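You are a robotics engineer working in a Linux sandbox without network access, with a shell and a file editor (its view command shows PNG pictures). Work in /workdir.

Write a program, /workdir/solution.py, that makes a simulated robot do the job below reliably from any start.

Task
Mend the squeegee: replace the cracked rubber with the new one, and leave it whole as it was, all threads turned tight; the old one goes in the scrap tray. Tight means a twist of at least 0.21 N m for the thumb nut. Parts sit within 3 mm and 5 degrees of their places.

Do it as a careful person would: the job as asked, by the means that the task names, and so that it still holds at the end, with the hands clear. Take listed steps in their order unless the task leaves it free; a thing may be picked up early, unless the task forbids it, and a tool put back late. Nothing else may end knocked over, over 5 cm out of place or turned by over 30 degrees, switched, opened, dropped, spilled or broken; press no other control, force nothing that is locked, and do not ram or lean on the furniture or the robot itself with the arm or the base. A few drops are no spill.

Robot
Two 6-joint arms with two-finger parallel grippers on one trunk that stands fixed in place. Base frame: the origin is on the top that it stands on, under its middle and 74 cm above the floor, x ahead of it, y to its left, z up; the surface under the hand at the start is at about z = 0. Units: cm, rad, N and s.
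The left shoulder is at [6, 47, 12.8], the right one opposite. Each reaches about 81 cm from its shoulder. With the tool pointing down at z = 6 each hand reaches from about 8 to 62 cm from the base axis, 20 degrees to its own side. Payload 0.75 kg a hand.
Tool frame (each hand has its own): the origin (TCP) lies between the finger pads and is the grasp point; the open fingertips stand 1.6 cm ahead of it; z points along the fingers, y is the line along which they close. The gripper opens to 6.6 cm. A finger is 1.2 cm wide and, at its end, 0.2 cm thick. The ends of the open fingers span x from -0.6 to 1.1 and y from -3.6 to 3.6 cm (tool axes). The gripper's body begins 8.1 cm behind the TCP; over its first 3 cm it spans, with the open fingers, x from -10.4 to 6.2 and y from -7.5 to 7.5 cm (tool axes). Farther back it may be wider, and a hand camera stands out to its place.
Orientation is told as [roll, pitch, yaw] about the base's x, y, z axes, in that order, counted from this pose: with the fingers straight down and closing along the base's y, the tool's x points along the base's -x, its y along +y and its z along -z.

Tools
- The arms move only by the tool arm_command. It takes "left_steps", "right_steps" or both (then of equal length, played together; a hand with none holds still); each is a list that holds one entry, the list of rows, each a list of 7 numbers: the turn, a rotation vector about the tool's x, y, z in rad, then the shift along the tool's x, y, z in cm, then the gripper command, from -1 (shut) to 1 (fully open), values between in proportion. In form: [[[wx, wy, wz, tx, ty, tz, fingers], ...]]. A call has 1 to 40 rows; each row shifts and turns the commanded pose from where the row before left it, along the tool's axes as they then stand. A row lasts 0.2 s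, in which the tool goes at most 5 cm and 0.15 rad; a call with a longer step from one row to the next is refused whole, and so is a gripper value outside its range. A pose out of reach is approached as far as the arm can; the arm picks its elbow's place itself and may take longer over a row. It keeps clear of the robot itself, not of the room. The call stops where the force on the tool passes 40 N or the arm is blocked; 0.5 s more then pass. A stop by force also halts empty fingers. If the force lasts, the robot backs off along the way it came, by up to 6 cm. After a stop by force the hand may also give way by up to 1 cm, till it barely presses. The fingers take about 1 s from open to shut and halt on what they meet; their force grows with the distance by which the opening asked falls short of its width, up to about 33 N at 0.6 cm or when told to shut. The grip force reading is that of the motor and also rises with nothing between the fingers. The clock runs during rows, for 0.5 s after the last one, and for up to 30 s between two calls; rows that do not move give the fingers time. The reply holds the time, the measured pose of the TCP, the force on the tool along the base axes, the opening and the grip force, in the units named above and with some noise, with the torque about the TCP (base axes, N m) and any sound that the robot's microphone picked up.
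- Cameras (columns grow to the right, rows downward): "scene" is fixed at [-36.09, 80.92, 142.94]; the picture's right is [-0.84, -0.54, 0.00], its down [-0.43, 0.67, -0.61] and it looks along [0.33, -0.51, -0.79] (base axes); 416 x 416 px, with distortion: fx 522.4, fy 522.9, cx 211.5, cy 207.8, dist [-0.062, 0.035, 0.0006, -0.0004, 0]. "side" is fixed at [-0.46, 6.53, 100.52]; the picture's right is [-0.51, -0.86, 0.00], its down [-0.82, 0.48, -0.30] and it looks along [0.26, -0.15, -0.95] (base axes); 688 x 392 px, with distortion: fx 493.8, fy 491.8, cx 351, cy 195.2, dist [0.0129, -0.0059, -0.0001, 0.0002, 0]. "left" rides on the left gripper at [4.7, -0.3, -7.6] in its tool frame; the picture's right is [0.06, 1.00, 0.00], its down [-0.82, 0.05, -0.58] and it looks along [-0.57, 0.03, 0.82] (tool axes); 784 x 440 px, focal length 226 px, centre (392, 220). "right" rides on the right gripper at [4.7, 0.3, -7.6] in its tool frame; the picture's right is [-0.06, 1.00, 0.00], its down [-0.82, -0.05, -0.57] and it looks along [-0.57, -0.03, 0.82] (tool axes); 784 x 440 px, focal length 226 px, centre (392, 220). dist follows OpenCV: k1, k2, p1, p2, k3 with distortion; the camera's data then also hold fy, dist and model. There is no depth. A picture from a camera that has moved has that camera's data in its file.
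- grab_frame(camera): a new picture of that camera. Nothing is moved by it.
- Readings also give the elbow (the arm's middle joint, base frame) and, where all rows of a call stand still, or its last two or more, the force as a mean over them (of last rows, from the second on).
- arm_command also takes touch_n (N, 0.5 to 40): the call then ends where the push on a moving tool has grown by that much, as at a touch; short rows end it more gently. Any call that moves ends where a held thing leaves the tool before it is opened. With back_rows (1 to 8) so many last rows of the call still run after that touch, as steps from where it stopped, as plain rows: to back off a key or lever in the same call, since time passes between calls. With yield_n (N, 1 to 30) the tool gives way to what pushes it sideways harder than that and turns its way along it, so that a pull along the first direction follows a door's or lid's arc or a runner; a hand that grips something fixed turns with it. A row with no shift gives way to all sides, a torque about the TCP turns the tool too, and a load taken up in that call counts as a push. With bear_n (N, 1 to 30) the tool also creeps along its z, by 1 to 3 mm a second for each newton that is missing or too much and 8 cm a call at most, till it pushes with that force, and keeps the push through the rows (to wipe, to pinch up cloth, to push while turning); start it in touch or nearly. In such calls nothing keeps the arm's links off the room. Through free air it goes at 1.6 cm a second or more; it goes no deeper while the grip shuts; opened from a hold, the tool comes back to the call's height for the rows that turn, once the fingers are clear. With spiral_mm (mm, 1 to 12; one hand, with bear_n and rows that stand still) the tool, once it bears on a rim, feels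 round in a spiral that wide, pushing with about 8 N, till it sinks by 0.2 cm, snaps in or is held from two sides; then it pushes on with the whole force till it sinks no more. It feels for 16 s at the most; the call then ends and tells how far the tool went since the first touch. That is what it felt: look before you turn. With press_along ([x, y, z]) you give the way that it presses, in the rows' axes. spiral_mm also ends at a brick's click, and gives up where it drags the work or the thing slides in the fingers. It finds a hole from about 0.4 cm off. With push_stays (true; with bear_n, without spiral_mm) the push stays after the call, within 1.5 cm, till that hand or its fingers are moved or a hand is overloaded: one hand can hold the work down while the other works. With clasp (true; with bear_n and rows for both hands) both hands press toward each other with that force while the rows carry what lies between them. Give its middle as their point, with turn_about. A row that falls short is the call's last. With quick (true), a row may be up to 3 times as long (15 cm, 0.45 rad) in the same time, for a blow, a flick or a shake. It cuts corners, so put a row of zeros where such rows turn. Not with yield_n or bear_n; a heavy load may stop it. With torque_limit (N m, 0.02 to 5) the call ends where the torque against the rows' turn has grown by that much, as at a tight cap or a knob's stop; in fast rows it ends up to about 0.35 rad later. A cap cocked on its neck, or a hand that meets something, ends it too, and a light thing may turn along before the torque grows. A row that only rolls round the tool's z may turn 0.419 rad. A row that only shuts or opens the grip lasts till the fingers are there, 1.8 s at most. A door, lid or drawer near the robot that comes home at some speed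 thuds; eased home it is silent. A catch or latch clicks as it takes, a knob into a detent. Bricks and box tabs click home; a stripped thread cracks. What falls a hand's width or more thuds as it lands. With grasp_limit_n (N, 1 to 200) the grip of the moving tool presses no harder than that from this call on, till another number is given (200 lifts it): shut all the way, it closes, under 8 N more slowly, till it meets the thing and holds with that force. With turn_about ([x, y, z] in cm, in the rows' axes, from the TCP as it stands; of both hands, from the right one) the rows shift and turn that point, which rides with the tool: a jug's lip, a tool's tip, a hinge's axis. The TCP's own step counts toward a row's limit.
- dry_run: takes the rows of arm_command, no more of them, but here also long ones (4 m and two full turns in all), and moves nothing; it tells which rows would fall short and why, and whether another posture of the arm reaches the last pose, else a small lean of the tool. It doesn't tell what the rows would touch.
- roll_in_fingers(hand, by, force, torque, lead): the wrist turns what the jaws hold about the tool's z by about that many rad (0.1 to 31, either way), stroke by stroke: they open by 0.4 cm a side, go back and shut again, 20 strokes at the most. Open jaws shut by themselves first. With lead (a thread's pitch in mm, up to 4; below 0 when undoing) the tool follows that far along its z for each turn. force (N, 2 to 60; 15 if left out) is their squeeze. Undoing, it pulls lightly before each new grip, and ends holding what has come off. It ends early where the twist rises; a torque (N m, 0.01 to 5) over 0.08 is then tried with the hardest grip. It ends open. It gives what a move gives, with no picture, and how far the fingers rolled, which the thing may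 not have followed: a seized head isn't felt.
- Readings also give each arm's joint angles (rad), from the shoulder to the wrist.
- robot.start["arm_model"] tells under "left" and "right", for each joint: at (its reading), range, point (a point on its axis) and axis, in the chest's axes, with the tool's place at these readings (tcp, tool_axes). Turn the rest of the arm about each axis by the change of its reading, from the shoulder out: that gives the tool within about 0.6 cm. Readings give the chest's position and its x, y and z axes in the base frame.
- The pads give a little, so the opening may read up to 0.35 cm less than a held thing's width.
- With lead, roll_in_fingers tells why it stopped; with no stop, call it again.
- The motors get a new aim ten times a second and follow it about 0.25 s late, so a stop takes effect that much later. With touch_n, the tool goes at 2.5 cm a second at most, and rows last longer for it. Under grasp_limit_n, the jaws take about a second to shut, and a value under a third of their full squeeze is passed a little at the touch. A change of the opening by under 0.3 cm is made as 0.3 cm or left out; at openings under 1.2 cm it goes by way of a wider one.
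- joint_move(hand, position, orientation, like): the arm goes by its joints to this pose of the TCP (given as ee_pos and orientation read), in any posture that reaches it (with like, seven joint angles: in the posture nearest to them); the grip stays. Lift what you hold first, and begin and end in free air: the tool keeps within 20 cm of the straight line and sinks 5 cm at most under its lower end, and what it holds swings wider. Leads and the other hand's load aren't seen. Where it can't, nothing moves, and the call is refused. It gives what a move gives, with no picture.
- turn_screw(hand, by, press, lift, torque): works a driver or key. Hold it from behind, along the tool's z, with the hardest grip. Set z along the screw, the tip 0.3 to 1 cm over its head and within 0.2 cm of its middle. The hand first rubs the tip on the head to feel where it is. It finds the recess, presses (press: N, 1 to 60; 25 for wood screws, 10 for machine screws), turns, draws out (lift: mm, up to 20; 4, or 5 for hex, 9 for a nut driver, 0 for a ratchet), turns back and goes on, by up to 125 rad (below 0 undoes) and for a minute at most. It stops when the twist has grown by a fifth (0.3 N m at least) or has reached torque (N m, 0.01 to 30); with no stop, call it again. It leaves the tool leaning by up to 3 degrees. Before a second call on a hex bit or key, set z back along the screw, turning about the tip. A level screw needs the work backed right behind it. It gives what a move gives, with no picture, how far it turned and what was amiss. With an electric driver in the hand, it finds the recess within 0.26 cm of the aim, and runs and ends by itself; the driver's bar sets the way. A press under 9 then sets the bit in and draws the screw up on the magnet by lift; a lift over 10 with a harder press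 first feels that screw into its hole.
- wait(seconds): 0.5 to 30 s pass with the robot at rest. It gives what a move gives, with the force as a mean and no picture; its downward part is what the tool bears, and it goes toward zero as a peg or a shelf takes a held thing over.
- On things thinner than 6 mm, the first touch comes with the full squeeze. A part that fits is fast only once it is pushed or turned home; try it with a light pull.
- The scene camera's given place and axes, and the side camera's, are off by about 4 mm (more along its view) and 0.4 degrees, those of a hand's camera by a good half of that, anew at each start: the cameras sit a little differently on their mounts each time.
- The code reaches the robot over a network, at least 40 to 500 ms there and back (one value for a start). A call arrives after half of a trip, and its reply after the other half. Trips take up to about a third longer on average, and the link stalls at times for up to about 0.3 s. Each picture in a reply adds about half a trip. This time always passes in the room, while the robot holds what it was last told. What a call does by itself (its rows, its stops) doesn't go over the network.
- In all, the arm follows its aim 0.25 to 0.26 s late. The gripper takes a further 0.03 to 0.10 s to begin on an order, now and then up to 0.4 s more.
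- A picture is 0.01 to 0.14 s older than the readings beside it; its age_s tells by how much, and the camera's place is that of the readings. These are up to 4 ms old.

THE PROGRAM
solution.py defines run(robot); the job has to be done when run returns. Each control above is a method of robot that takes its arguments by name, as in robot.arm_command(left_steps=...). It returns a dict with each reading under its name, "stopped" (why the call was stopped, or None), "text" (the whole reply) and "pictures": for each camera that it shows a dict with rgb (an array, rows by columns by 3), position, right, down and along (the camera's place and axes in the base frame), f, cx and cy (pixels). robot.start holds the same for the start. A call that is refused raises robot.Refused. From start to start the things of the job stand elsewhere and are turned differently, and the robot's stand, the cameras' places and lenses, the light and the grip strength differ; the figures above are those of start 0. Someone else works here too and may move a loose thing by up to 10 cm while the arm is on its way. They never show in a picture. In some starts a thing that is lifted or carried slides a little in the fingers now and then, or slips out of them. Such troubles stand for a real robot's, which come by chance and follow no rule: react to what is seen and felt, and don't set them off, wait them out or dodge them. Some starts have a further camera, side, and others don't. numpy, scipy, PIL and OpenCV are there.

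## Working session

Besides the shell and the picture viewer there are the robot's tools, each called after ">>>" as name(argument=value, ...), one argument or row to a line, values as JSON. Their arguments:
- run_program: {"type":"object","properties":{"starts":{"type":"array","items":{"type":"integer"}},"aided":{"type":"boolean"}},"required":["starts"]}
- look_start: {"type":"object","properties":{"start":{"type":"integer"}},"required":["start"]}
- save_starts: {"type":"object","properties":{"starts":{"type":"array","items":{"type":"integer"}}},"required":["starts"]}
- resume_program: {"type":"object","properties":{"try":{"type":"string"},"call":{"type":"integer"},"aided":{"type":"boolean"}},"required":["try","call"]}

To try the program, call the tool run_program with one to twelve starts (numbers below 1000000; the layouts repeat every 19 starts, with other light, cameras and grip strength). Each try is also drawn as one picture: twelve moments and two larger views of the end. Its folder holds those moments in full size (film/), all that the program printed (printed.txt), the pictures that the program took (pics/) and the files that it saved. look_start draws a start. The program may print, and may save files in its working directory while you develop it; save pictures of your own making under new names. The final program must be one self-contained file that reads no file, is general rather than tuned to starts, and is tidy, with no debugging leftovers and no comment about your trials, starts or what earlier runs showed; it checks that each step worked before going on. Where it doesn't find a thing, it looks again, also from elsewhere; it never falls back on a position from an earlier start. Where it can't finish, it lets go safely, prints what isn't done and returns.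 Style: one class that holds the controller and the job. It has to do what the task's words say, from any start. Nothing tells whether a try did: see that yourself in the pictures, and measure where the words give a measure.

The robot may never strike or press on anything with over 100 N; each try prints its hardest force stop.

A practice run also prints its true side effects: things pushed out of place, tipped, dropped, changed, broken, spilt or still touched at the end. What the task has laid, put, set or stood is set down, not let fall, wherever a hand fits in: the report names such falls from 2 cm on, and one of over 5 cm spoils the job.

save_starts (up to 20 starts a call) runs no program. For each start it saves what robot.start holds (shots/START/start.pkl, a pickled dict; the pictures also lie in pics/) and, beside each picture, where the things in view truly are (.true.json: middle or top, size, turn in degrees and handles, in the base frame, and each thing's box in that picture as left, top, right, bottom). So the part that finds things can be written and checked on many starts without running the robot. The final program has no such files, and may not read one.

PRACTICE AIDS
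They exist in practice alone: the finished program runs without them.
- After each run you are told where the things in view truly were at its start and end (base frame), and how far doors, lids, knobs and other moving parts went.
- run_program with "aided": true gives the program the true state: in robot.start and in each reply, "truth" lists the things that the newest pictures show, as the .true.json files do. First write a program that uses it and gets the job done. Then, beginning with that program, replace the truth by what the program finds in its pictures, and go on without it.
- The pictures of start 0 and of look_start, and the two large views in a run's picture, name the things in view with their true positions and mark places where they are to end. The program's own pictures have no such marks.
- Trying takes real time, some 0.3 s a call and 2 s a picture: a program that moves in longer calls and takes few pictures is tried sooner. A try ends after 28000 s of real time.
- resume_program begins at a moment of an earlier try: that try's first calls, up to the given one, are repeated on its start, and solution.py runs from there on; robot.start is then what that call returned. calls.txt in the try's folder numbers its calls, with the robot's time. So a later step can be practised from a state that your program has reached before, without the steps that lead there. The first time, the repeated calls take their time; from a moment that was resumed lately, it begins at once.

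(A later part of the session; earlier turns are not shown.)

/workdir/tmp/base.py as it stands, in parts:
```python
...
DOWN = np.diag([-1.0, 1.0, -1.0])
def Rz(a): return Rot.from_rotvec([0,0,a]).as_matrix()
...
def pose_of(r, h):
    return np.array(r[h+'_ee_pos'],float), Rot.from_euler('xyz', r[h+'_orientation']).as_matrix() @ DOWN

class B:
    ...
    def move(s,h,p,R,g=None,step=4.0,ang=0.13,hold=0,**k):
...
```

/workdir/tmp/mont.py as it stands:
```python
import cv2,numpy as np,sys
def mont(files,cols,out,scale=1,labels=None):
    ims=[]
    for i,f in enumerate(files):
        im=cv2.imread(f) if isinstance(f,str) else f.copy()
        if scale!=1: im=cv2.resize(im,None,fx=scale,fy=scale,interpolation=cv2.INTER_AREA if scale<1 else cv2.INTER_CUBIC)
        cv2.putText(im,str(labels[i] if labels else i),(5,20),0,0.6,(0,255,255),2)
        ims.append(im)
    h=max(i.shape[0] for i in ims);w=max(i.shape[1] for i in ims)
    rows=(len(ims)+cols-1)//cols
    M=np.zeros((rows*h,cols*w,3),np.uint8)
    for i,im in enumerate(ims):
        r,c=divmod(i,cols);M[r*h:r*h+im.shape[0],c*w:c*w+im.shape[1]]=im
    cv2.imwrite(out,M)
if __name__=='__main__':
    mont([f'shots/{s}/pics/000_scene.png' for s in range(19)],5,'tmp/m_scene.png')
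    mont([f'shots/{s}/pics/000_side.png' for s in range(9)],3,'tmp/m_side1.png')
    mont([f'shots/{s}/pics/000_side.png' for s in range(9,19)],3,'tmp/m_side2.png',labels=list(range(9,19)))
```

```bash
cd /workdir; ls -R runs/002_start0 | head -80; cut -c1-400 runs/002_start0/printed.txt; cat runs/002_start0/calls.txt | cut -c1-200
```

```text
runs/002_start0:
calls.txt
film
film.png
pics
printed.txt
snap000_right.pkl
snap001_right.pkl
snap002_right.pkl
snap003_right.pkl
snap004_right.pkl
snap005_right.pkl
snap006_right.pkl
snap007_right.pkl
solution.py

runs/002_start0/film:
00_0s.png
01_6s.png
02_6s.png
03_11s.png
04_11s.png
05_16s.png
06_16s.png
07_24s.png
08_24s.png
09_29s.png
10_29s.png
11_29s.png

runs/002_start0/pics:
000_left.json
000_left.png
000_right.json
000_right.png
000_scene.json
000_scene.png
000_side.json
000_side.png
003_right.json
003_right.png
009_right.json
009_right.png
012_right.json
012_right.png
014_right.json
014_right.png
017_right.json
017_right.png
019_right.json
019_right.png
023_right.json
023_right.png
025_right.json
025_right.png
['Refused', 'start']
[{'name': 'squeegee handle', 'centre': [28.7, -7.6, 2.2], 'size': [18.0, 9.6, 4.3], 'yaw': -112.0, 'tilt': 0, 'foot_top_z': [0.0, 4.3]}, {'name': 'new rubber', 'centre': [24.9, -29.3, 0.5], 'size': [18.0, 5.5, 0.9], 'yaw': -131.0, 'tilt': 0, 'foot_top_z': [0.0, 0.9]}, {'name': 'clamp strip', 'centre': [25.7, -6.5, 2.2], 'size': [18.0, 2.5, 0.8], 'yaw': -112.0, 'tilt': 0, 'foot_top_z': [1.8, 2.6]},
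t 1.9 left cmd [30. 30. 24.] err [ 0.33 -0.34 -0.27] rot [-0.29  0.    0.  ] F [7.5, -6.3, 3.7] T [-0.03, -0.18, 0.07] gap 6.61 0.0 stop None []
time: 1.9
left_ee_pos: [30.33, 29.66, 23.73]
left_orientation: [-0.005, 0.0, 0.0]
left_contact_force: [7.5, -6.3, 3.7]
left_ft_torque: [-0.03, -0.18, 0.07]
left_finger_gap: 6.61
left_gripper_force: 0.0
left_joint angles: [0.616, -0.201, 0.0, 1.761, 0.005, 1.58, 0.616]
left_elbow: [5.91, 47.11, 43.4]
right_ee_pos: [27.19, -22.77, 32.59]
right_orientation: [-0.007, 0.007, 0.0]
right_contact_force: [1.2, 0.8, 1.6]
right_ft_torque: [-0.2, 0.08, -0.01]
right_finger_gap: 6.61
right_gripper_force: 0.0
right_joint angles: [0.852, -0.068, 0.0, 1.319, 0.002, 1.899, 0.852]
right_elbow: [8.61, -44.1, 43.09]
left joints allow a turn about the tool's z of: [3.665, -2.443]
chest position: [-0.01, -0.02, 12.8]
chest axes: [[1.0, 0.0, 0.0], [0.0, 1.0, 0.0], [0.0, 0.0, 1.0]]
dict_keys(['stopped', 'text', 'time', 'left_ee_pos', 'left_orientation', 'left_contact_force', 'left_ft_torque', 'left_finger_gap', 'left_gripper_force', 'left_joint angles', 'left_elbow', 'right_ee_pos', 'right_orientation', 'right_contact_force', 'right_ft_torque', 'right_finger_gap', 'right_gripper_force', 'right_joint angles', 'right_elbow', "left joints allow a turn about the tool's z of", 'c
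t 3.9 right cmd [30. -8. 18.] err [-0.02 -0.51  0.12] rot [-0.23  0.11 -0.17] F [-5.9, -9.3, -3.9] T [-0.14, 0.16, 0.03] gap 6.61 0.0 stop None []
taken
dict_keys(['stopped', 'text', 'taken', 'truth', 'pictures'])
t 5.6 right cmd [30. -8. 18.] err [ 0.   -0.37  0.05] rot [ 0.    0.   -0.23] F [-6.8, -9.7, -2.3] T [-0.15, 0.17, 0.01] gap 6.61 0.0 stop None []
t 6.6 right cmd [30. -8. 18.] err [ 0.01 -0.34  0.06] rot [-0.   -0.11 -0.23] F [-5.5, -9.0, -3.0] T [-0.12, 0.18, 0.05] gap 6.61 0.0 stop None []
t 7.6 right cmd [30. -8. 18.] err [ 0.02 -0.33  0.07] rot [-0.   -0.11 -0.23] F [-4.1, -8.5, -1.9] T [-0.14, 0.15, 0.03] gap 6.61 0.1 stop None []
t 9.0 right cmd [27. -7. 12.] err [ 0.35 -0.01  0.46] rot [ 0.39 -0.41  0.11] F [1.1, 0.3, 4.0] T [-0.23, 0.05, 0.05] gap 6.61 0.1 stop None []
t 10.6 right cmd [27. -7.  8.] err [0.14 0.11 0.56] rot [ 0.22 -0.52 -0.  ] F [0.7, 1.4, 3.4] T [-0.11, 0.14, 0.0] gap 6.61 0.1 stop None []
t 14.5 right cmd [27. -7. 12.] err [-0.06 -0.16 -1.52] rot [-1.79  0.61 -0.39] F [-0.1, -0.1, -6.1] T [0.2, -0.08, -0.03] gap 6.61 0.0 stop None []
t 16.0 right cmd [27. -7.  8.] err [0.19 0.25 0.63] rot [ 0.37 -0.46 -0.11] F [0.3, 2.1, 2.7] T [-0.14, 0.12, -0.03] gap 6.61 0.0 stop None []
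t 18.0 right cmd [32.  2.  8.] err [-0.21 -0.04  0.22] rot [-0.11 -0.27 -0.22] F [-9.2, -13.8, -3.0] T [0.13, -0.03, -0.03] gap 6.61 0.0 stop None []
t 23.9 right cmd [32.  2. 12.] err [-0.03  0.   -0.13] rot [-0.51  0.09  0.45] F [-9.1, -17.3, -4.0] T [0.24, -0.05, 0.03] gap 6.61 0.1 stop None []
t 26.6 right cmd [ 25. -29.   8.] err [-0.07  0.39 -0.45] rot [-0.52  0.45  1.17] F [6.2, 5.8, -0.3] T [-0.14, 0.1, 0.18] gap 6.61 0.0 stop None []
t 28.1 right cmd [ 25.  -29.    4.5] err [0.09 0.25 0.52] rot [ 0.53 -0.53  0.59] F [0.5, 0.2, 4.3] T [-0.18, 0.1, 0.13] gap 6.61 0.1 stop None []
{'stopped': None, 'text': "right hand would fall short: row 1 (row 1: the arm would meet the robot's body; short by 57.5 cm and 0.0 rad; another posture of the arm reaches the last pose)", 'right hand would fall short': "row 1 (row 1: the arm would meet the robot's body; short by 57.5 cm and 0.0 rad; another posture of the arm reaches the last pose)", 'truth': [{'name': 'squeegee handle', 'centre'
1 1.9 s arm_command
2 3.9 s arm_command
3 4.4 s grab_frame
4 5.6 s arm_command
5 6.6 s arm_command
6 7.6 s arm_command
7 9.0 s arm_command
8 9.3 s grab_frame
9 10.6 s arm_command
10 10.9 s grab_frame
11 14.5 s arm_command
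12 14.8 s grab_frame
13 16.0 s arm_command
14 16.3 s grab_frame
15 18.0 s arm_command
16 18.3 s grab_frame
17 23.9 s arm_command
18 26.6 s arm_command
19 26.9 s grab_frame
20 28.1 s arm_command
21 28.5 s grab_frame
22 29.0 s dry_run
```

View /workdir/runs/002_start0/film.png

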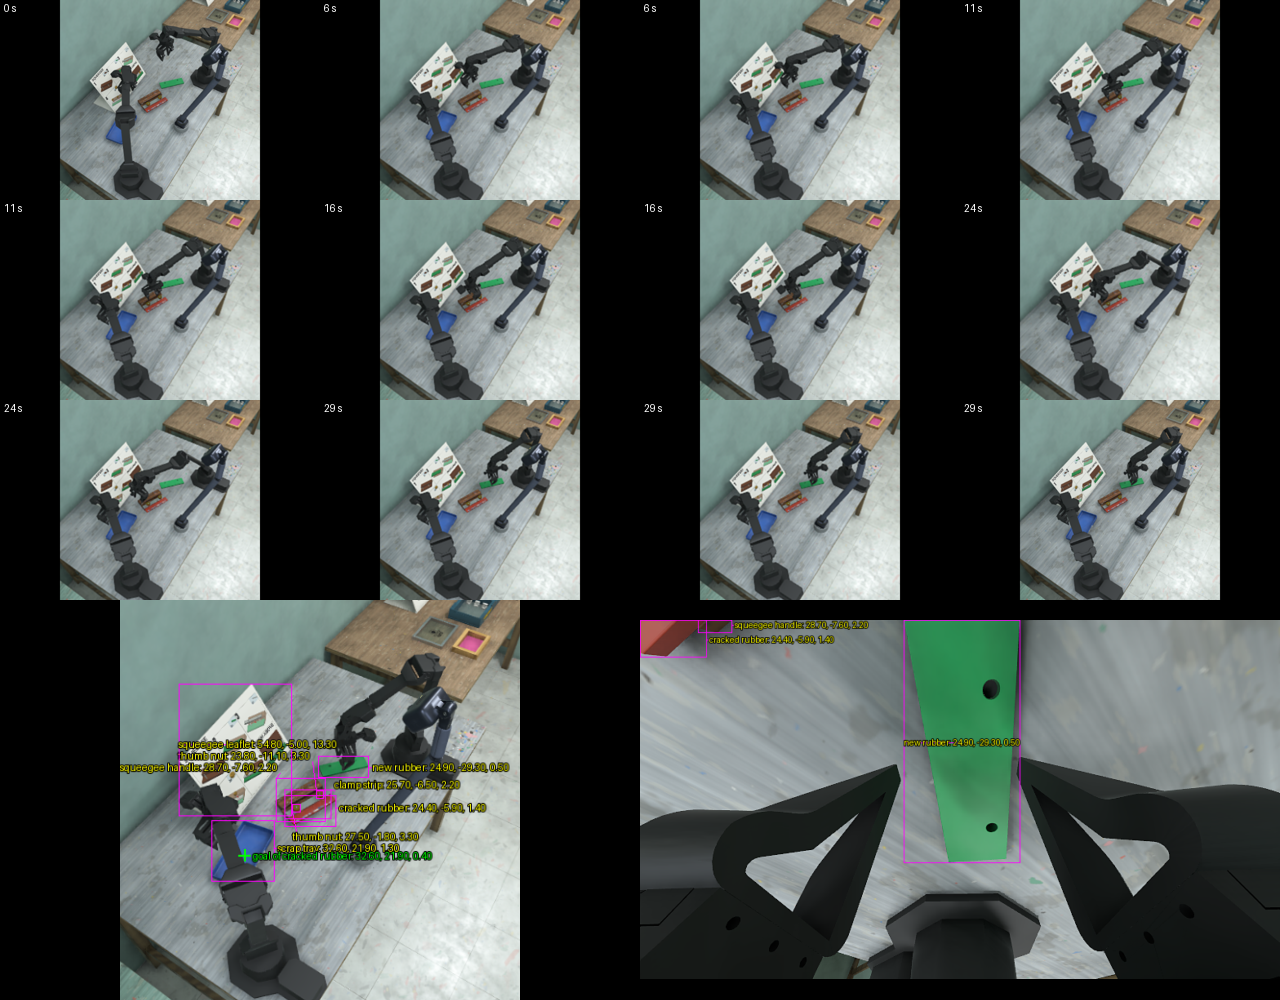

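```bash
cd /workdir; cat > tmp/a.py <<'E'
import sys,glob; sys.path.insert(0,'tmp')
from mont import *
fs=sorted(glob.glob('runs/002_start0/pics/0*_right.png'))[1:]
mont(fs,2,'tmp/m1.png')
E
python3 tmp/a.py; cat runs/002_start0/pics/014_right.json
```

```text
{"position": [25.05, -11.07, 18.23], "right": [-0.9009, 0.434, -0.002], "down": [0.3623, 0.7547, 0.5471], "along": [0.2389, 0.492, -0.8371], "f": 225.9, "cx": 392.0, "cy": 220.0, "age_s": 0.085}
```

View /workdir/tmp/m1.png

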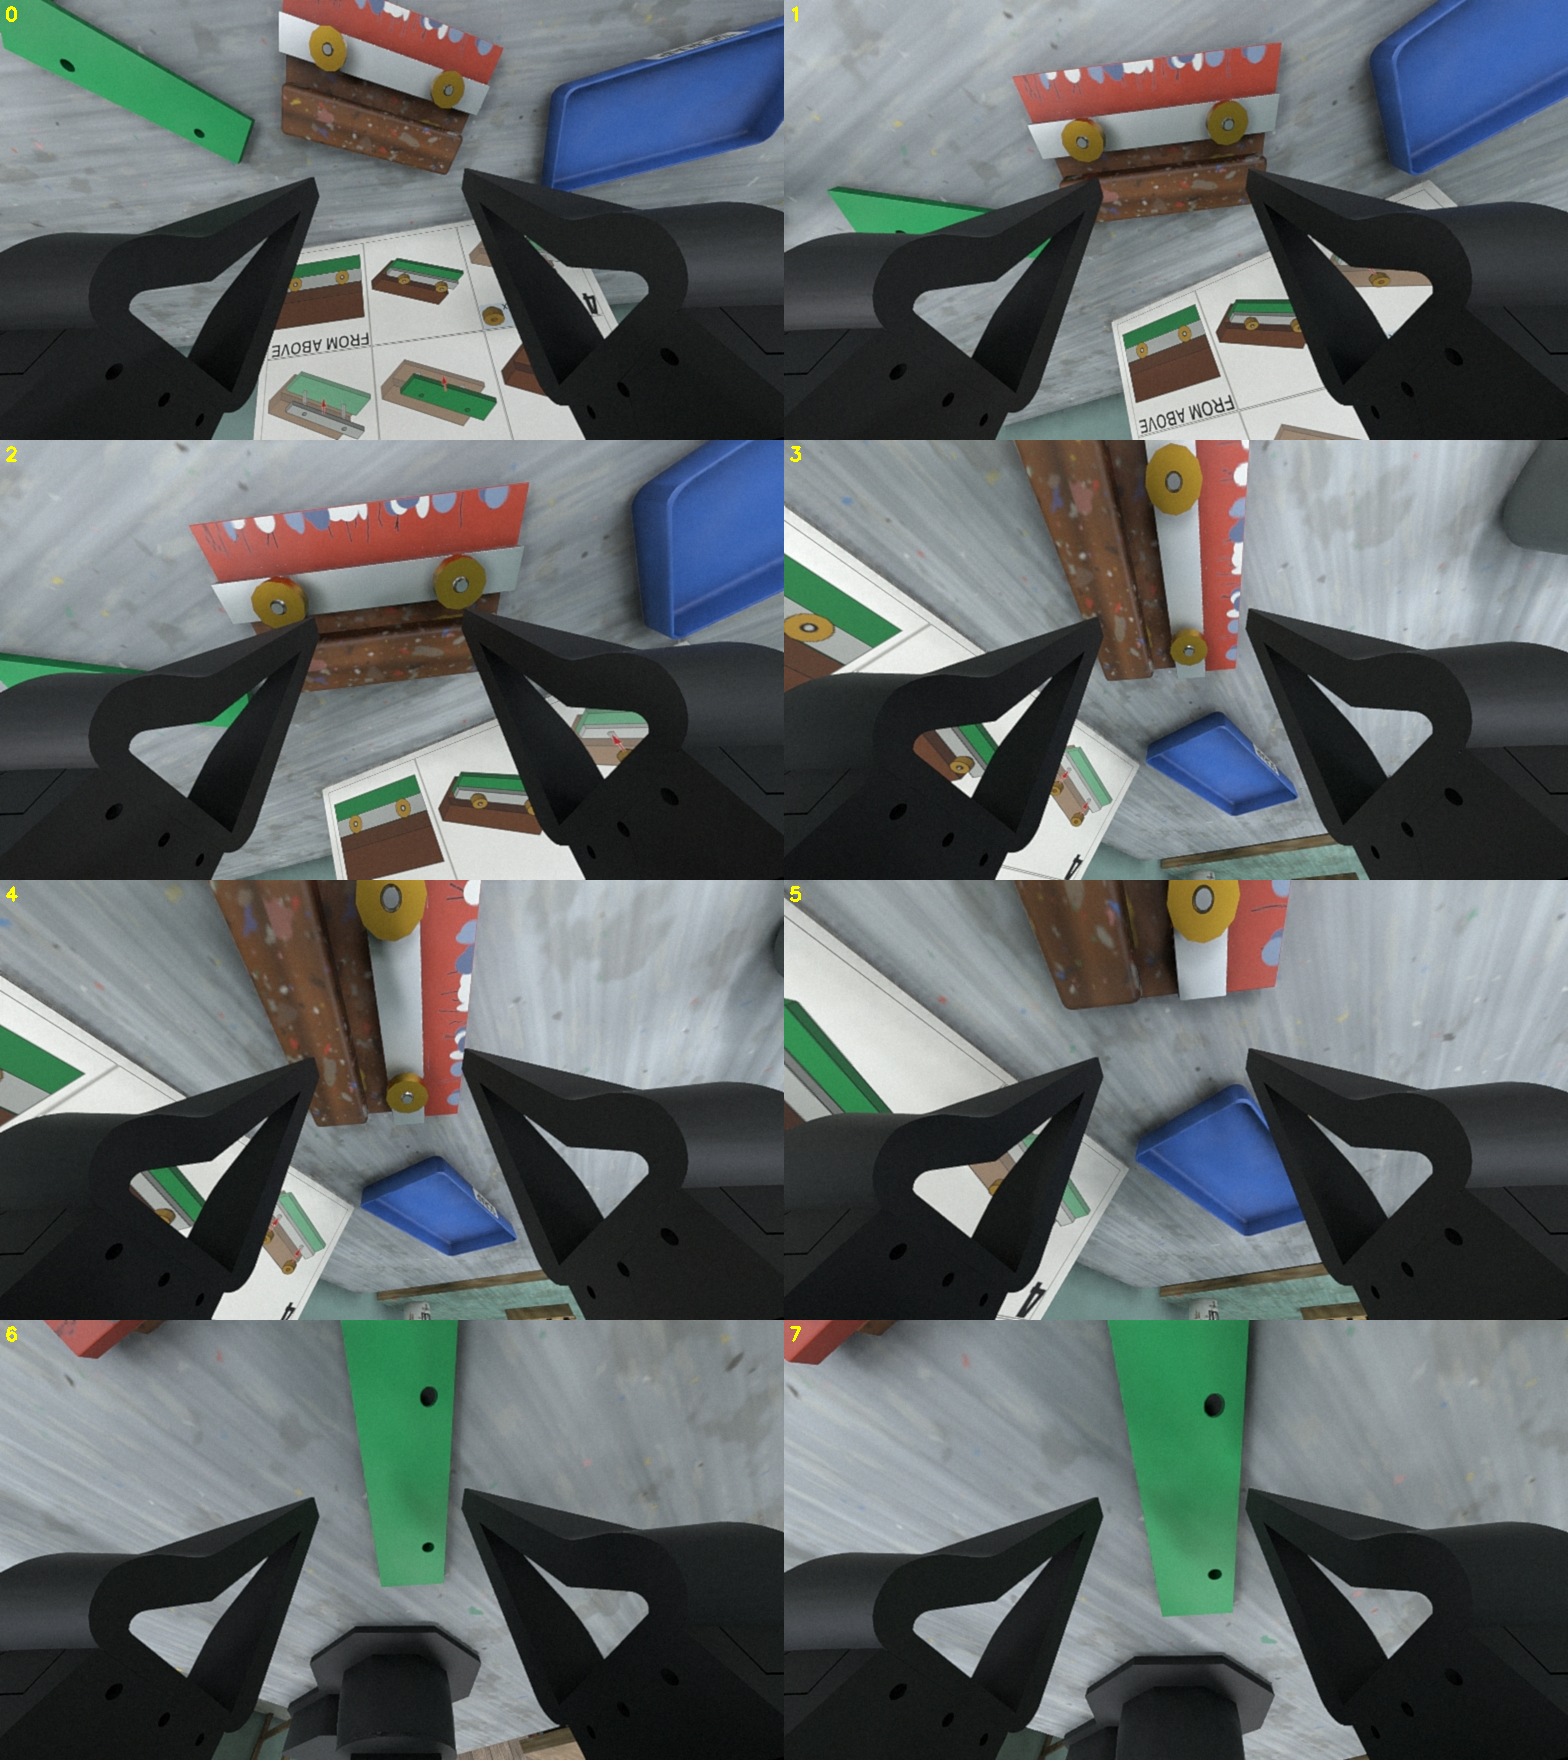

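```bash
cd /workdir; cat > tmp/viz.py <<'E'
import pickle,numpy as np,cv2,sys,glob
from scipy.spatial.transform import Rotation as Rot
def proj(pic,P):
    P=np.atleast_2d(P)-pic['position']
    x=P@pic['right'];y=P@pic['down'];z=P@pic['along']
    return np.c_[pic['cx']+pic['f']*x/z,pic['cy']+pic['f']*y/z]
def boxes(pic,truth,S=2):
    im=cv2.resize(cv2.cvtColor(pic['rgb'],cv2.COLOR_RGB2BGR),None,fx=S,fy=S,interpolation=cv2.INTER_CUBIC)
    for t in truth:
        if 'centre' not in t or 'leaflet' in t['name']: continue
        R=Rot.from_euler('z',t['yaw'],degrees=True).as_matrix()
        sz=np.array(t['size'])/2
        c=np.array([[-1,-1,1],[1,-1,1],[1,1,1],[-1,1,1],[-1,-1,1]])*sz
        pts=np.concatenate([np.linspace(c[i],c[i+1],20) for i in range(4)])@R.T+t['centre']
        ok=(pts-pic['position'])@pic['along']>1
        for q in proj(pic,pts)[ok]: cv2.circle(im,(int(q[0]*S),int(q[1]*S)),1,(255,0,255),-1)
    return im
E
cat > tmp/a.py <<'E'
import sys,glob; sys.path.insert(0,'tmp')
from mont import *
from viz import *
ims=[]
for f in sorted(glob.glob('runs/002_start0/snap*.pkl'))[2:8:2]:
    r=pickle.load(open(f,'rb'))
    ims.append(boxes(r['pictures']['right'],r['truth'])[:650])
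mont(ims,1,'tmp/m1.png')
im=cv2.imread('runs/002_start0/pics/012_right.png')[20:270,170:550]
im2=cv2.imread('runs/002_start0/pics/019_right.png')[0:140,200:580]
cv2.imwrite('tmp/m2.png',cv2.resize(np.vstack([im,im2]),None,fx=4,fy=4,interpolation=cv2.INTER_CUBIC))
E
python3 tmp/a.py
```

```text
(no output)
```

View /workdir/tmp/m1.png

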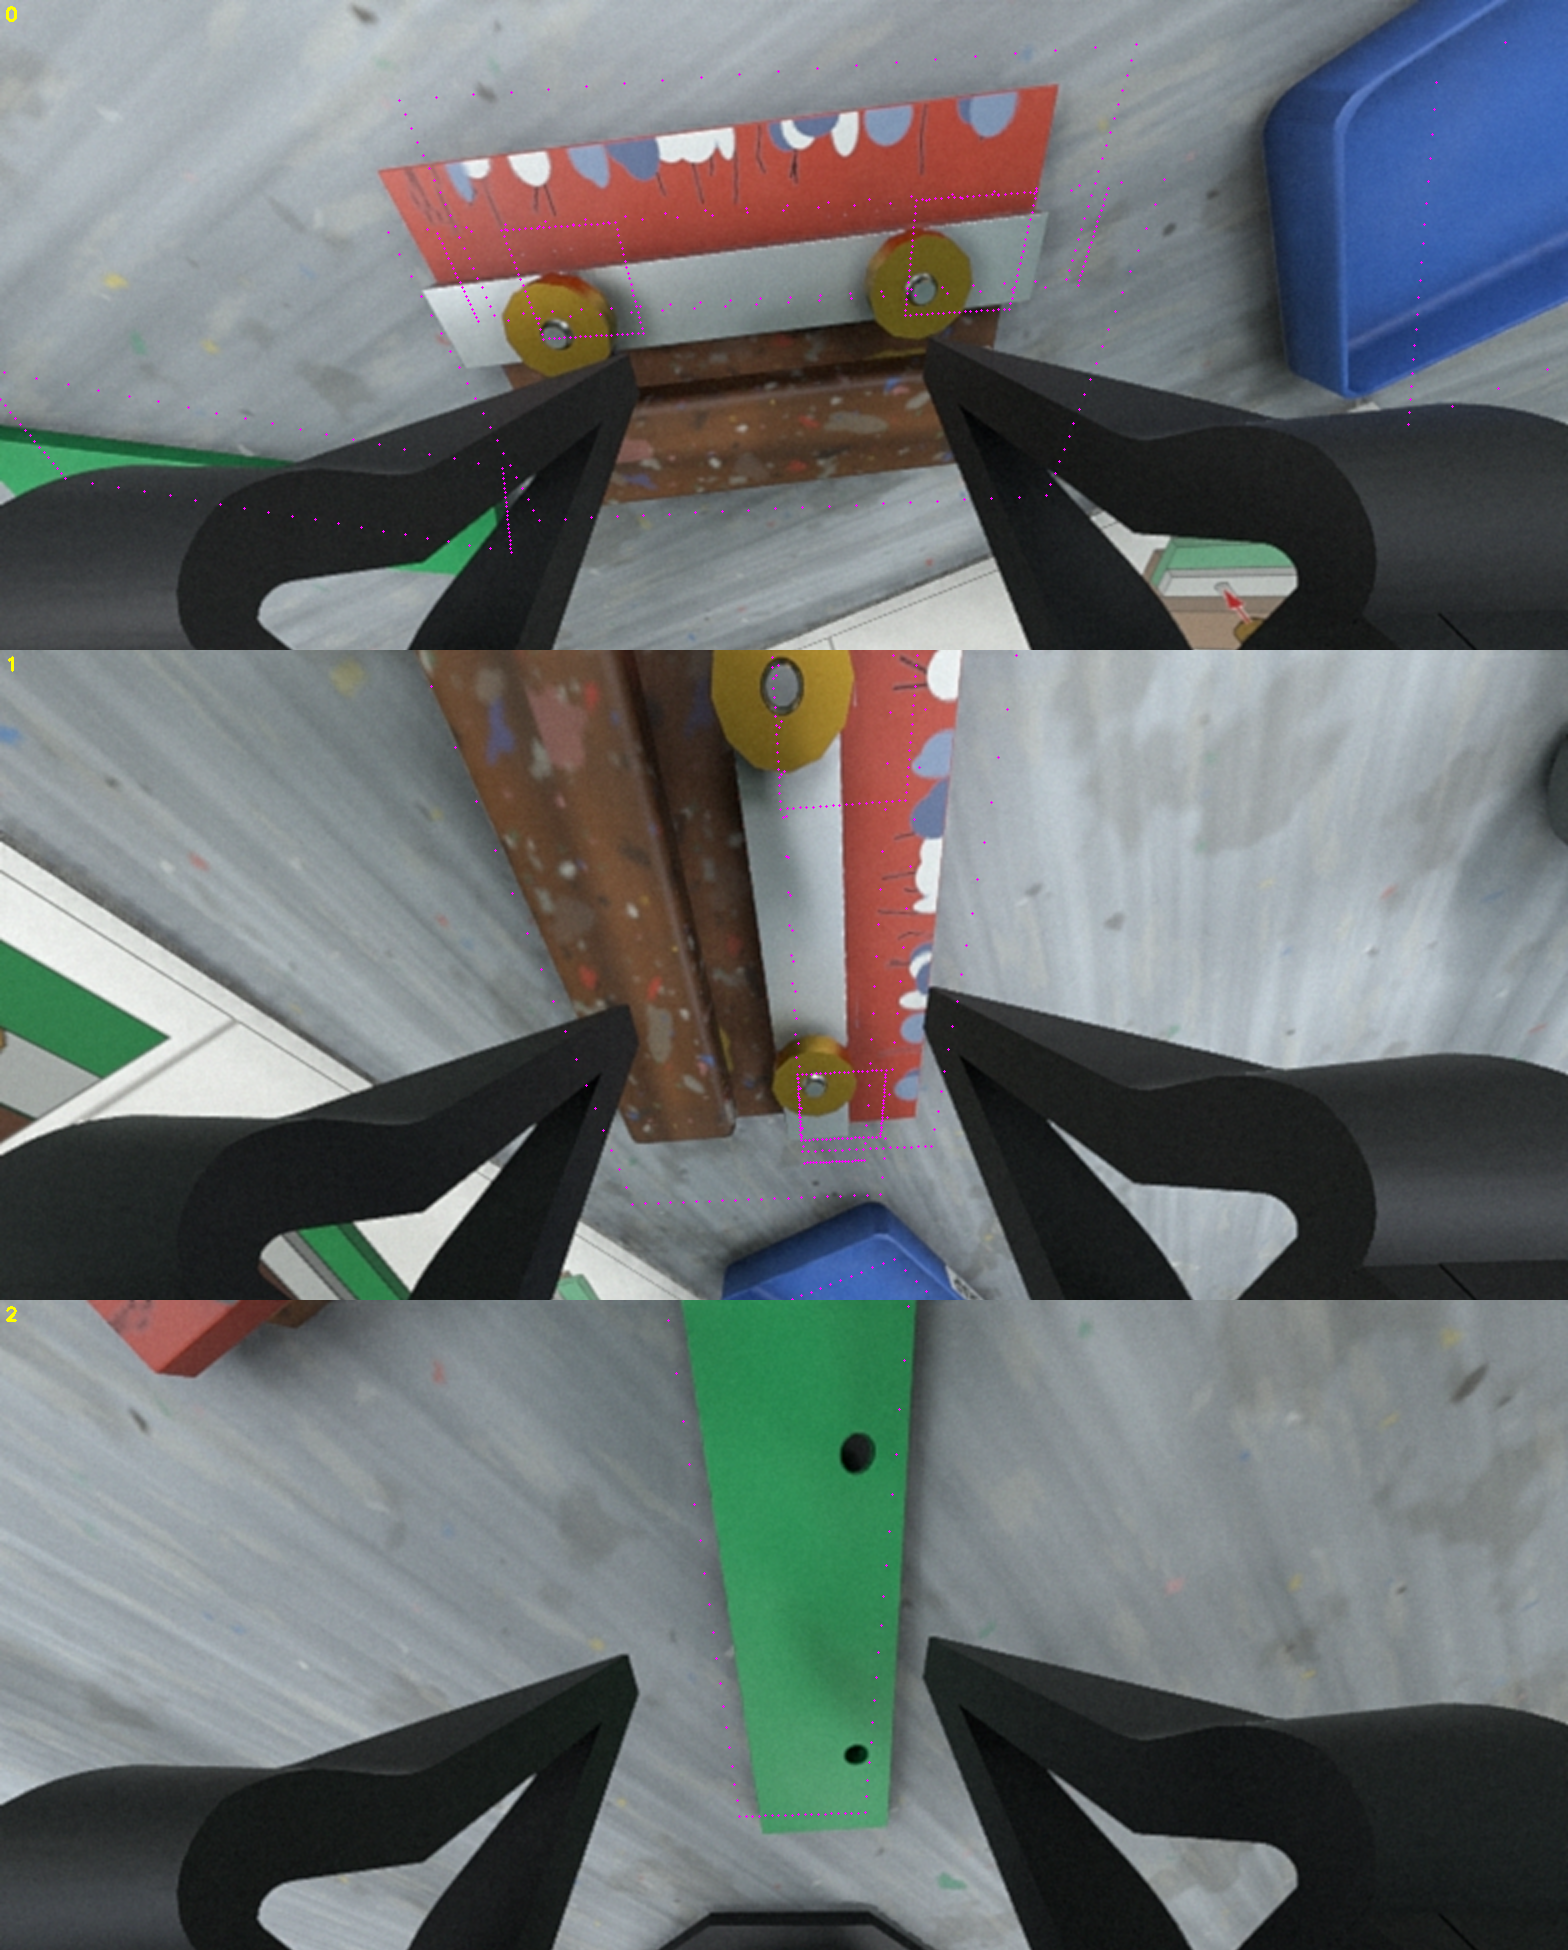

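View /workdir/tmp/m2.png

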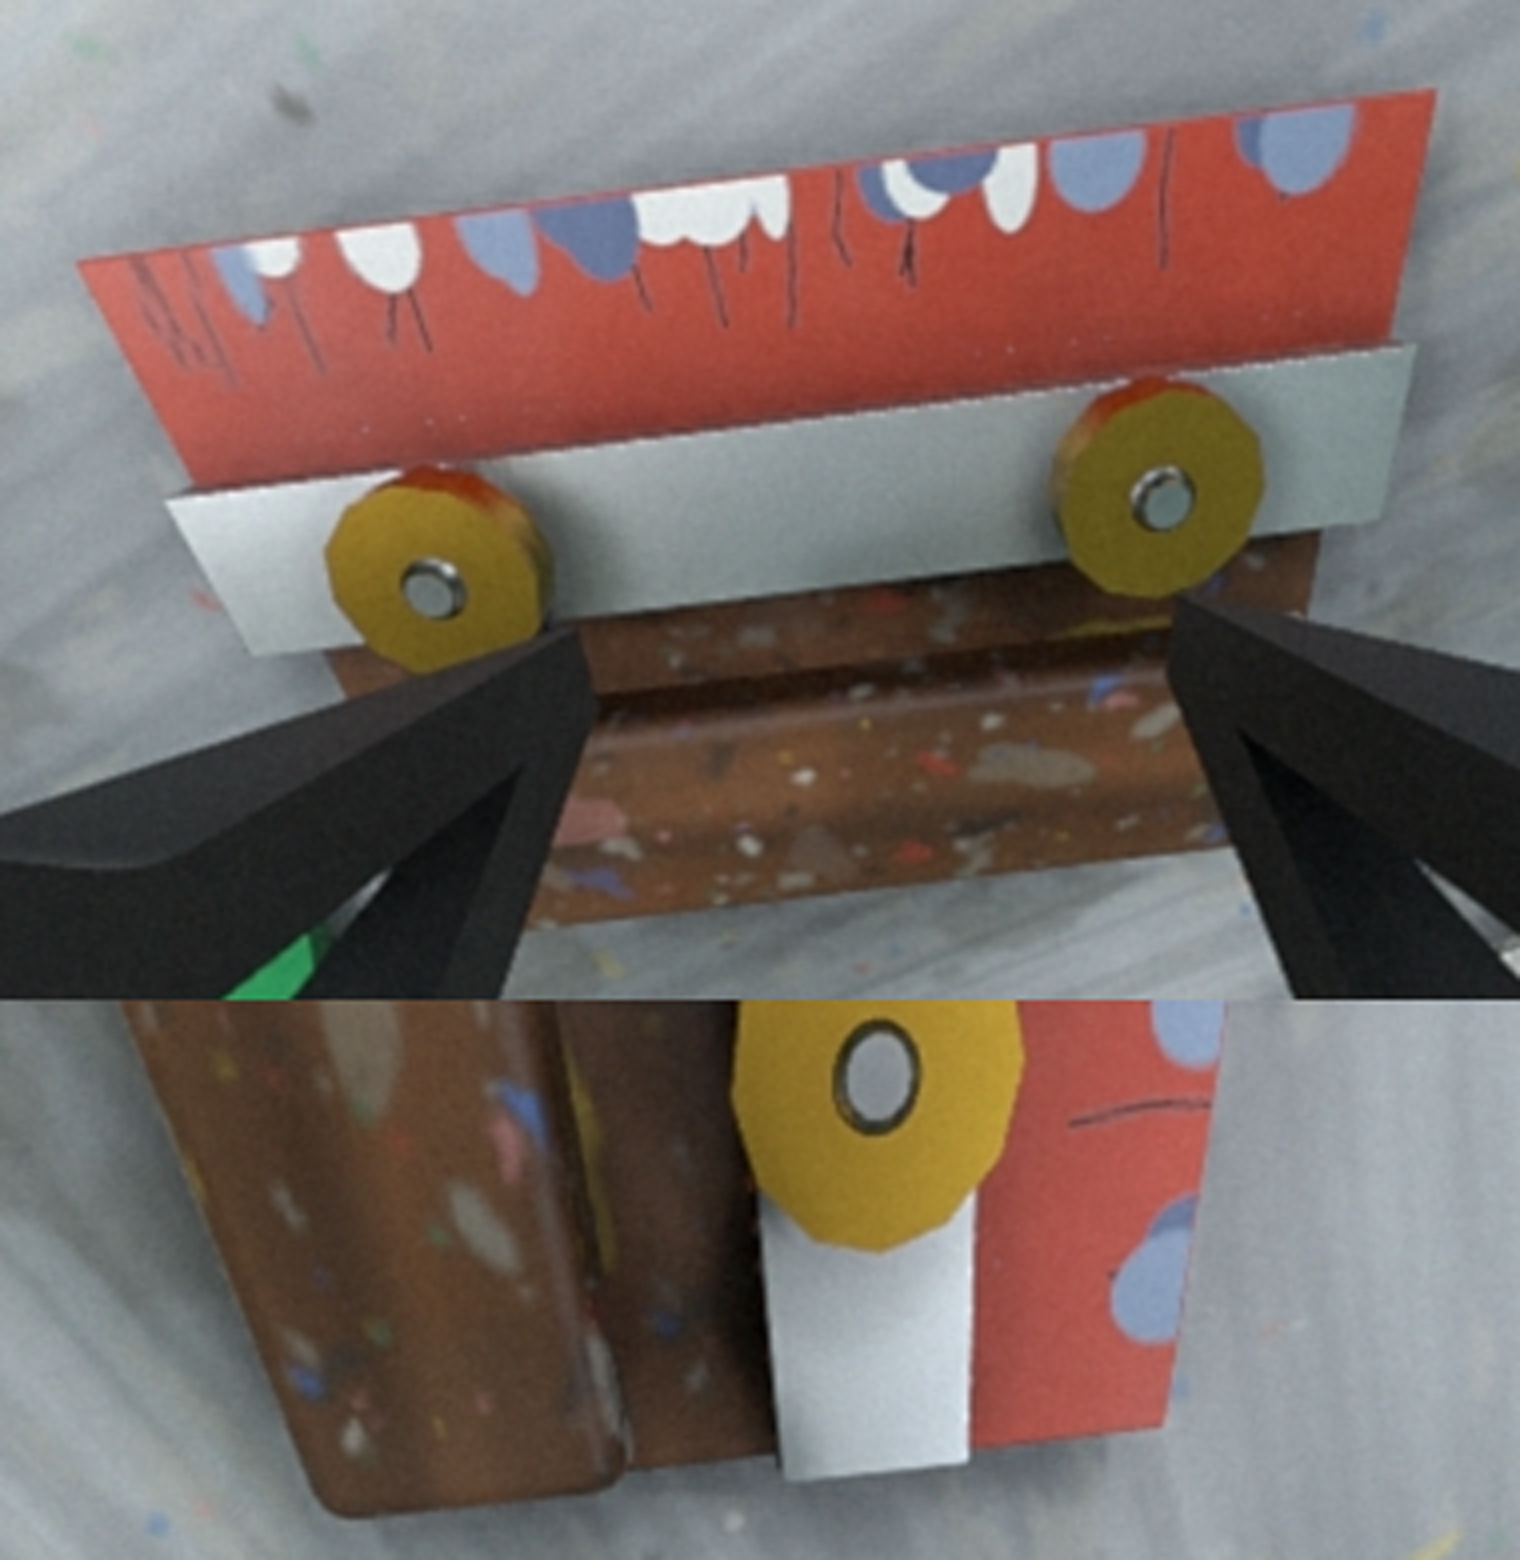

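```bash
cd /workdir; cat > tmp/a.py <<'E'
import json,pickle,glob,numpy as np,sys
sys.path.insert(0,'tmp')
from base import *
np.set_printoptions(precision=3,suppress=True,linewidth=200)
acc={}
for s in range(19):
    d=pickle.load(open(f'shots/{s}/start.pkl','rb'))
    seen={}
    for f in glob.glob(f'shots/{s}/pics/*.true.json'):
        for t in json.load(open(f))['things']:
            seen[(t['name'],tuple(t.get('centre',t.get('top'))))]=t
    T=list(seen.values())
    H=[t for t in T if t['name']=='squeegee handle'][0]
    R=Rz(np.radians(H['yaw']))
    for t in T:
        if t['name'] in('clamp strip','cracked rubber','thumb nut'):
            l=R.T@(np.array(t['centre'])-H['centre']); l[0]=abs(l[0]) if 'nut' in t['name'] else l[0]
            acc.setdefault(t['name'],[]).append(l)
    for h in('left','right'):
        p,Q=pose_of(d,h); c=d['pictures'][h]
        print(s,h,Q.T@(c['position']-p),Q.T@c['along'],Q.T@c['right'],{k:v for k,v in c.items() if k not in('rgb','position','right','down','along')},c['rgb'].shape)
for k,v in acc.items(): print(k,np.mean(v,0),np.std(v,0))
E
python3 tmp/a.py
```

```text
0 left [ 4.772 -0.206 -7.559] [-0.572  0.034  0.819] [0.06  0.998 0.   ] {'f': 225.9, 'cx': 392.0, 'cy': 220.0, 'age_s': 0.078} (440, 784, 3)
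0 right [ 4.635  0.377 -7.565] [-0.573 -0.035  0.819] [-0.06   0.998  0.001] {'f': 225.9, 'cx': 392.0, 'cy': 220.0, 'age_s': 0.075} (440, 784, 3)
1 left [ 4.703 -0.182 -7.528] [-0.574  0.034  0.818] [0.059 0.998 0.   ] {'f': 225.9, 'cx': 392.0, 'cy': 220.0, 'age_s': 0.035} (440, 784, 3)
1 right [ 4.611  0.259 -7.597] [-0.573 -0.035  0.819] [-0.06   0.998  0.   ] {'f': 225.9, 'cx': 392.0, 'cy': 220.0, 'age_s': 0.019} (440, 784, 3)
2 left [ 4.633 -0.134 -7.549] [-0.574  0.037  0.818] [ 0.062  0.998 -0.001] {'f': 225.9, 'cx': 392.0, 'cy': 220.0, 'age_s': 0.041} (440, 784, 3)
2 right [ 4.572  0.241 -7.551] [-0.574 -0.033  0.818] [-0.06   0.998 -0.001] {'f': 225.9, 'cx': 392.0, 'cy': 220.0, 'age_s': 0.029} (440, 784, 3)
3 left [ 4.618 -0.205 -7.588] [-0.575  0.034  0.818] [ 0.059  0.998 -0.001] {'f': 225.9, 'cx': 392.0, 'cy': 220.0, 'age_s': 0.022} (440, 784, 3)
3 right [ 4.638  0.21  -7.568] [-0.575 -0.034  0.818] [-0.059  0.998  0.   ] {'f': 225.9, 'cx': 392.0, 'cy': 220.0, 'age_s': 0.052} (440, 784, 3)
4 left [ 4.637 -0.438 -7.574] [-0.574  0.035  0.818] [0.062 0.998 0.001] {'f': 225.9, 'cx': 392.0, 'cy': 220.0, 'age_s': 0.05} (440, 784, 3)
4 right [ 4.848  0.242 -7.56 ] [-0.574 -0.034  0.818] [-0.058  0.998 -0.   ] {'f': 225.9, 'cx': 392.0, 'cy': 220.0, 'age_s': 0.039} (440, 784, 3)
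5 left [ 4.586 -0.205 -7.555] [-0.573  0.034  0.819] [ 0.058  0.998 -0.   ] {'f': 225.9, 'cx': 392.0, 'cy': 220.0, 'age_s': 0.075} (440, 784, 3)
5 right [ 4.614  0.136 -7.56 ] [-0.574 -0.035  0.818] [-0.062  0.998 -0.   ] {'f': 225.9, 'cx': 392.0, 'cy': 220.0, 'age_s': 0.093} (440, 784, 3)
6 left [ 4.582 -0.363 -7.582] [-0.573  0.035  0.819] [ 0.06   0.998 -0.001] {'f': 225.9, 'cx': 392.0, 'cy': 220.0, 'age_s': 0.126} (440, 784, 3)
6 right [ 4.743  0.182 -7.559] [-0.574 -0.033  0.818] [-0.059  0.998 -0.001] {'f': 225.9, 'cx': 392.0, 'cy': 220.0, 'age_s': 0.116} (440, 784, 3)
7 left [ 4.668 -0.127 -7.54 ] [-0.576  0.034  0.817] [0.059 0.998 0.001] {'f': 225.9, 'cx': 392.0, 'cy': 220.0, 'age_s': 0.05} (440, 784, 3)
7 right [ 4.563  0.272 -7.551] [-0.575 -0.034  0.818] [-0.059  0.998  0.   ] {'f': 225.9, 'cx': 392.0, 'cy': 220.0, 'age_s': 0.02} (440, 784, 3)
8 left [ 4.838 -0.361 -7.58 ] [-0.574  0.033  0.818] [0.06  0.998 0.002] {'f': 225.9, 'cx': 392.0, 'cy': 220.0, 'age_s': 0.097} (440, 784, 3)
8 right [ 4.773  0.394 -7.582] [-0.573 -0.035  0.819] [-0.059  0.998  0.002] {'f': 225.9, 'cx': 392.0, 'cy': 220.0, 'age_s': 0.115} (440, 784, 3)
9 left [ 4.777 -0.169 -7.559] [-0.576  0.035  0.817] [ 0.06   0.998 -0.   ] {'f': 225.9, 'cx': 392.0, 'cy': 220.0, 'age_s': 0.038} (440, 784, 3)
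9 right [ 4.59   0.341 -7.564] [-0.576 -0.036  0.817] [-0.06   0.998  0.001] {'f': 225.9, 'cx': 392.0, 'cy': 220.0, 'age_s': 0.019} (440, 784, 3)
10 left [ 4.617 -0.406 -7.555] [-0.574  0.034  0.818] [ 0.057  0.998 -0.002] {'f': 225.9, 'cx': 392.0, 'cy': 220.0, 'age_s': 0.05} (440, 784, 3)
10 right [ 4.828  0.223 -7.567] [-0.574 -0.035  0.818] [-0.062  0.998 -0.001] {'f': 225.9, 'cx': 392.0, 'cy': 220.0, 'age_s': 0.017} (440, 784, 3)
11 left [ 4.611 -0.212 -7.576] [-0.574  0.035  0.818] [ 0.06   0.998 -0.   ] {'f': 225.9, 'cx': 392.0, 'cy': 220.0, 'age_s': 0.122} (440, 784, 3)
11 right [ 4.643  0.189 -7.56 ] [-0.574 -0.034  0.818] [-0.059  0.998 -0.   ] {'f': 225.9, 'cx': 392.0, 'cy': 220.0, 'age_s': 0.136} (440, 784, 3)
12 left [ 4.779 -0.345 -7.568] [-0.573  0.036  0.819] [ 0.06   0.998 -0.001] {'f': 225.9, 'cx': 392.0, 'cy': 220.0, 'age_s': 0.042} (440, 784, 3)
12 right [ 4.778  0.369 -7.577] [-0.573 -0.034  0.819] [-0.059  0.998 -0.   ] {'f': 225.9, 'cx': 392.0, 'cy': 220.0, 'age_s': 0.05} (440, 784, 3)
13 left [ 4.558 -0.325 -7.56 ] [-0.575  0.037  0.818] [ 0.063  0.998 -0.002] {'f': 225.9, 'cx': 392.0, 'cy': 220.0, 'age_s': 0.11} (440, 784, 3)
13 right [ 4.764  0.16  -7.588] [-0.575 -0.032  0.818] [-0.058  0.998 -0.002] {'f': 225.9, 'cx': 392.0, 'cy': 220.0, 'age_s': 0.103} (440, 784, 3)
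14 left [ 4.783 -0.317 -7.54 ] [-0.576  0.034  0.817] [0.06  0.998 0.   ] {'f': 225.9, 'cx': 392.0, 'cy': 220.0, 'age_s': 0.018} (440, 784, 3)
14 right [ 4.742  0.386 -7.552] [-0.574 -0.034  0.818] [-0.06   0.998 -0.001] {'f': 225.9, 'cx': 392.0, 'cy': 220.0, 'age_s': 0.016} (440, 784, 3)
15 left [ 4.601 -0.216 -7.556] [-0.574  0.035  0.818] [ 0.06   0.998 -0.   ] {'f': 225.9, 'cx': 392.0, 'cy': 220.0, 'age_s': 0.028} (440, 784, 3)
15 right [ 4.628  0.193 -7.572] [-0.575 -0.034  0.818] [-0.06   0.998 -0.001] {'f': 225.9, 'cx': 392.0, 'cy': 220.0, 'age_s': 0.039} (440, 784, 3)
16 left [ 4.821 -0.342 -7.565] [-0.574  0.034  0.818] [0.06  0.998 0.   ] {'f': 225.9, 'cx': 392.0, 'cy': 220.0, 'age_s': 0.045} (440, 784, 3)
16 right [ 4.72   0.389 -7.548] [-0.574 -0.035  0.819] [-0.06   0.998  0.001] {'f': 225.9, 'cx': 392.0, 'cy': 220.0, 'age_s': 0.022} (440, 784, 3)
17 left [ 4.778 -0.161 -7.547] [-0.574  0.033  0.818] [ 0.057  0.998 -0.   ] {'f': 225.9, 'cx': 392.0, 'cy': 220.0, 'age_s': 0.026} (440, 784, 3)
17 right [ 4.583  0.327 -7.579] [-0.573 -0.034  0.819] [-0.061  0.998 -0.001] {'f': 225.9, 'cx': 392.0, 'cy': 220.0, 'age_s': 0.015} (440, 784, 3)
18 left [ 4.698 -0.399 -7.572] [-0.575  0.034  0.818] [ 0.058  0.998 -0.   ] {'f': 225.9, 'cx': 392.0, 'cy': 220.0, 'age_s': 0.02} (440, 784, 3)
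18 right [ 4.836  0.29  -7.592] [-0.575 -0.034  0.817] [-0.06   0.998 -0.001] {'f': 225.9, 'cx': 392.0, 'cy': 220.0, 'age_s': 0.046} (440, 784, 3)
clamp strip [ 0.012 -3.229  0.   ] [0.058 0.043 0.   ]
thumb nut [ 4.996 -3.239  1.1  ] [0.045 0.044 0.   ]
cracked rubber [ 0.009 -4.629 -0.8  ] [0.044 0.03  0.   ]
```

```bash
cd /workdir; cat tmp/base.py > solution.py; cat >> solution.py <<'E'

def run(robot):
    b=B(robot)
    for h,sg in(('left',1),('right',-1)):
        b.move(h,[28,sg*30,26],Rz(-sg*0.9)@DOWN)
    for h,sg in(('left',1),('right',-1)):
        for g in (1,0.6,0.1,-0.3,-1):
            r=b.move(h,*b.cmd[h],g=g,hold=6)
            s=robot.grab_frame(camera=h)
            pickle.dump((r,s),open(f'fing_{h}_{g}.pkl','wb'))
E
```

```text
(no output)
```

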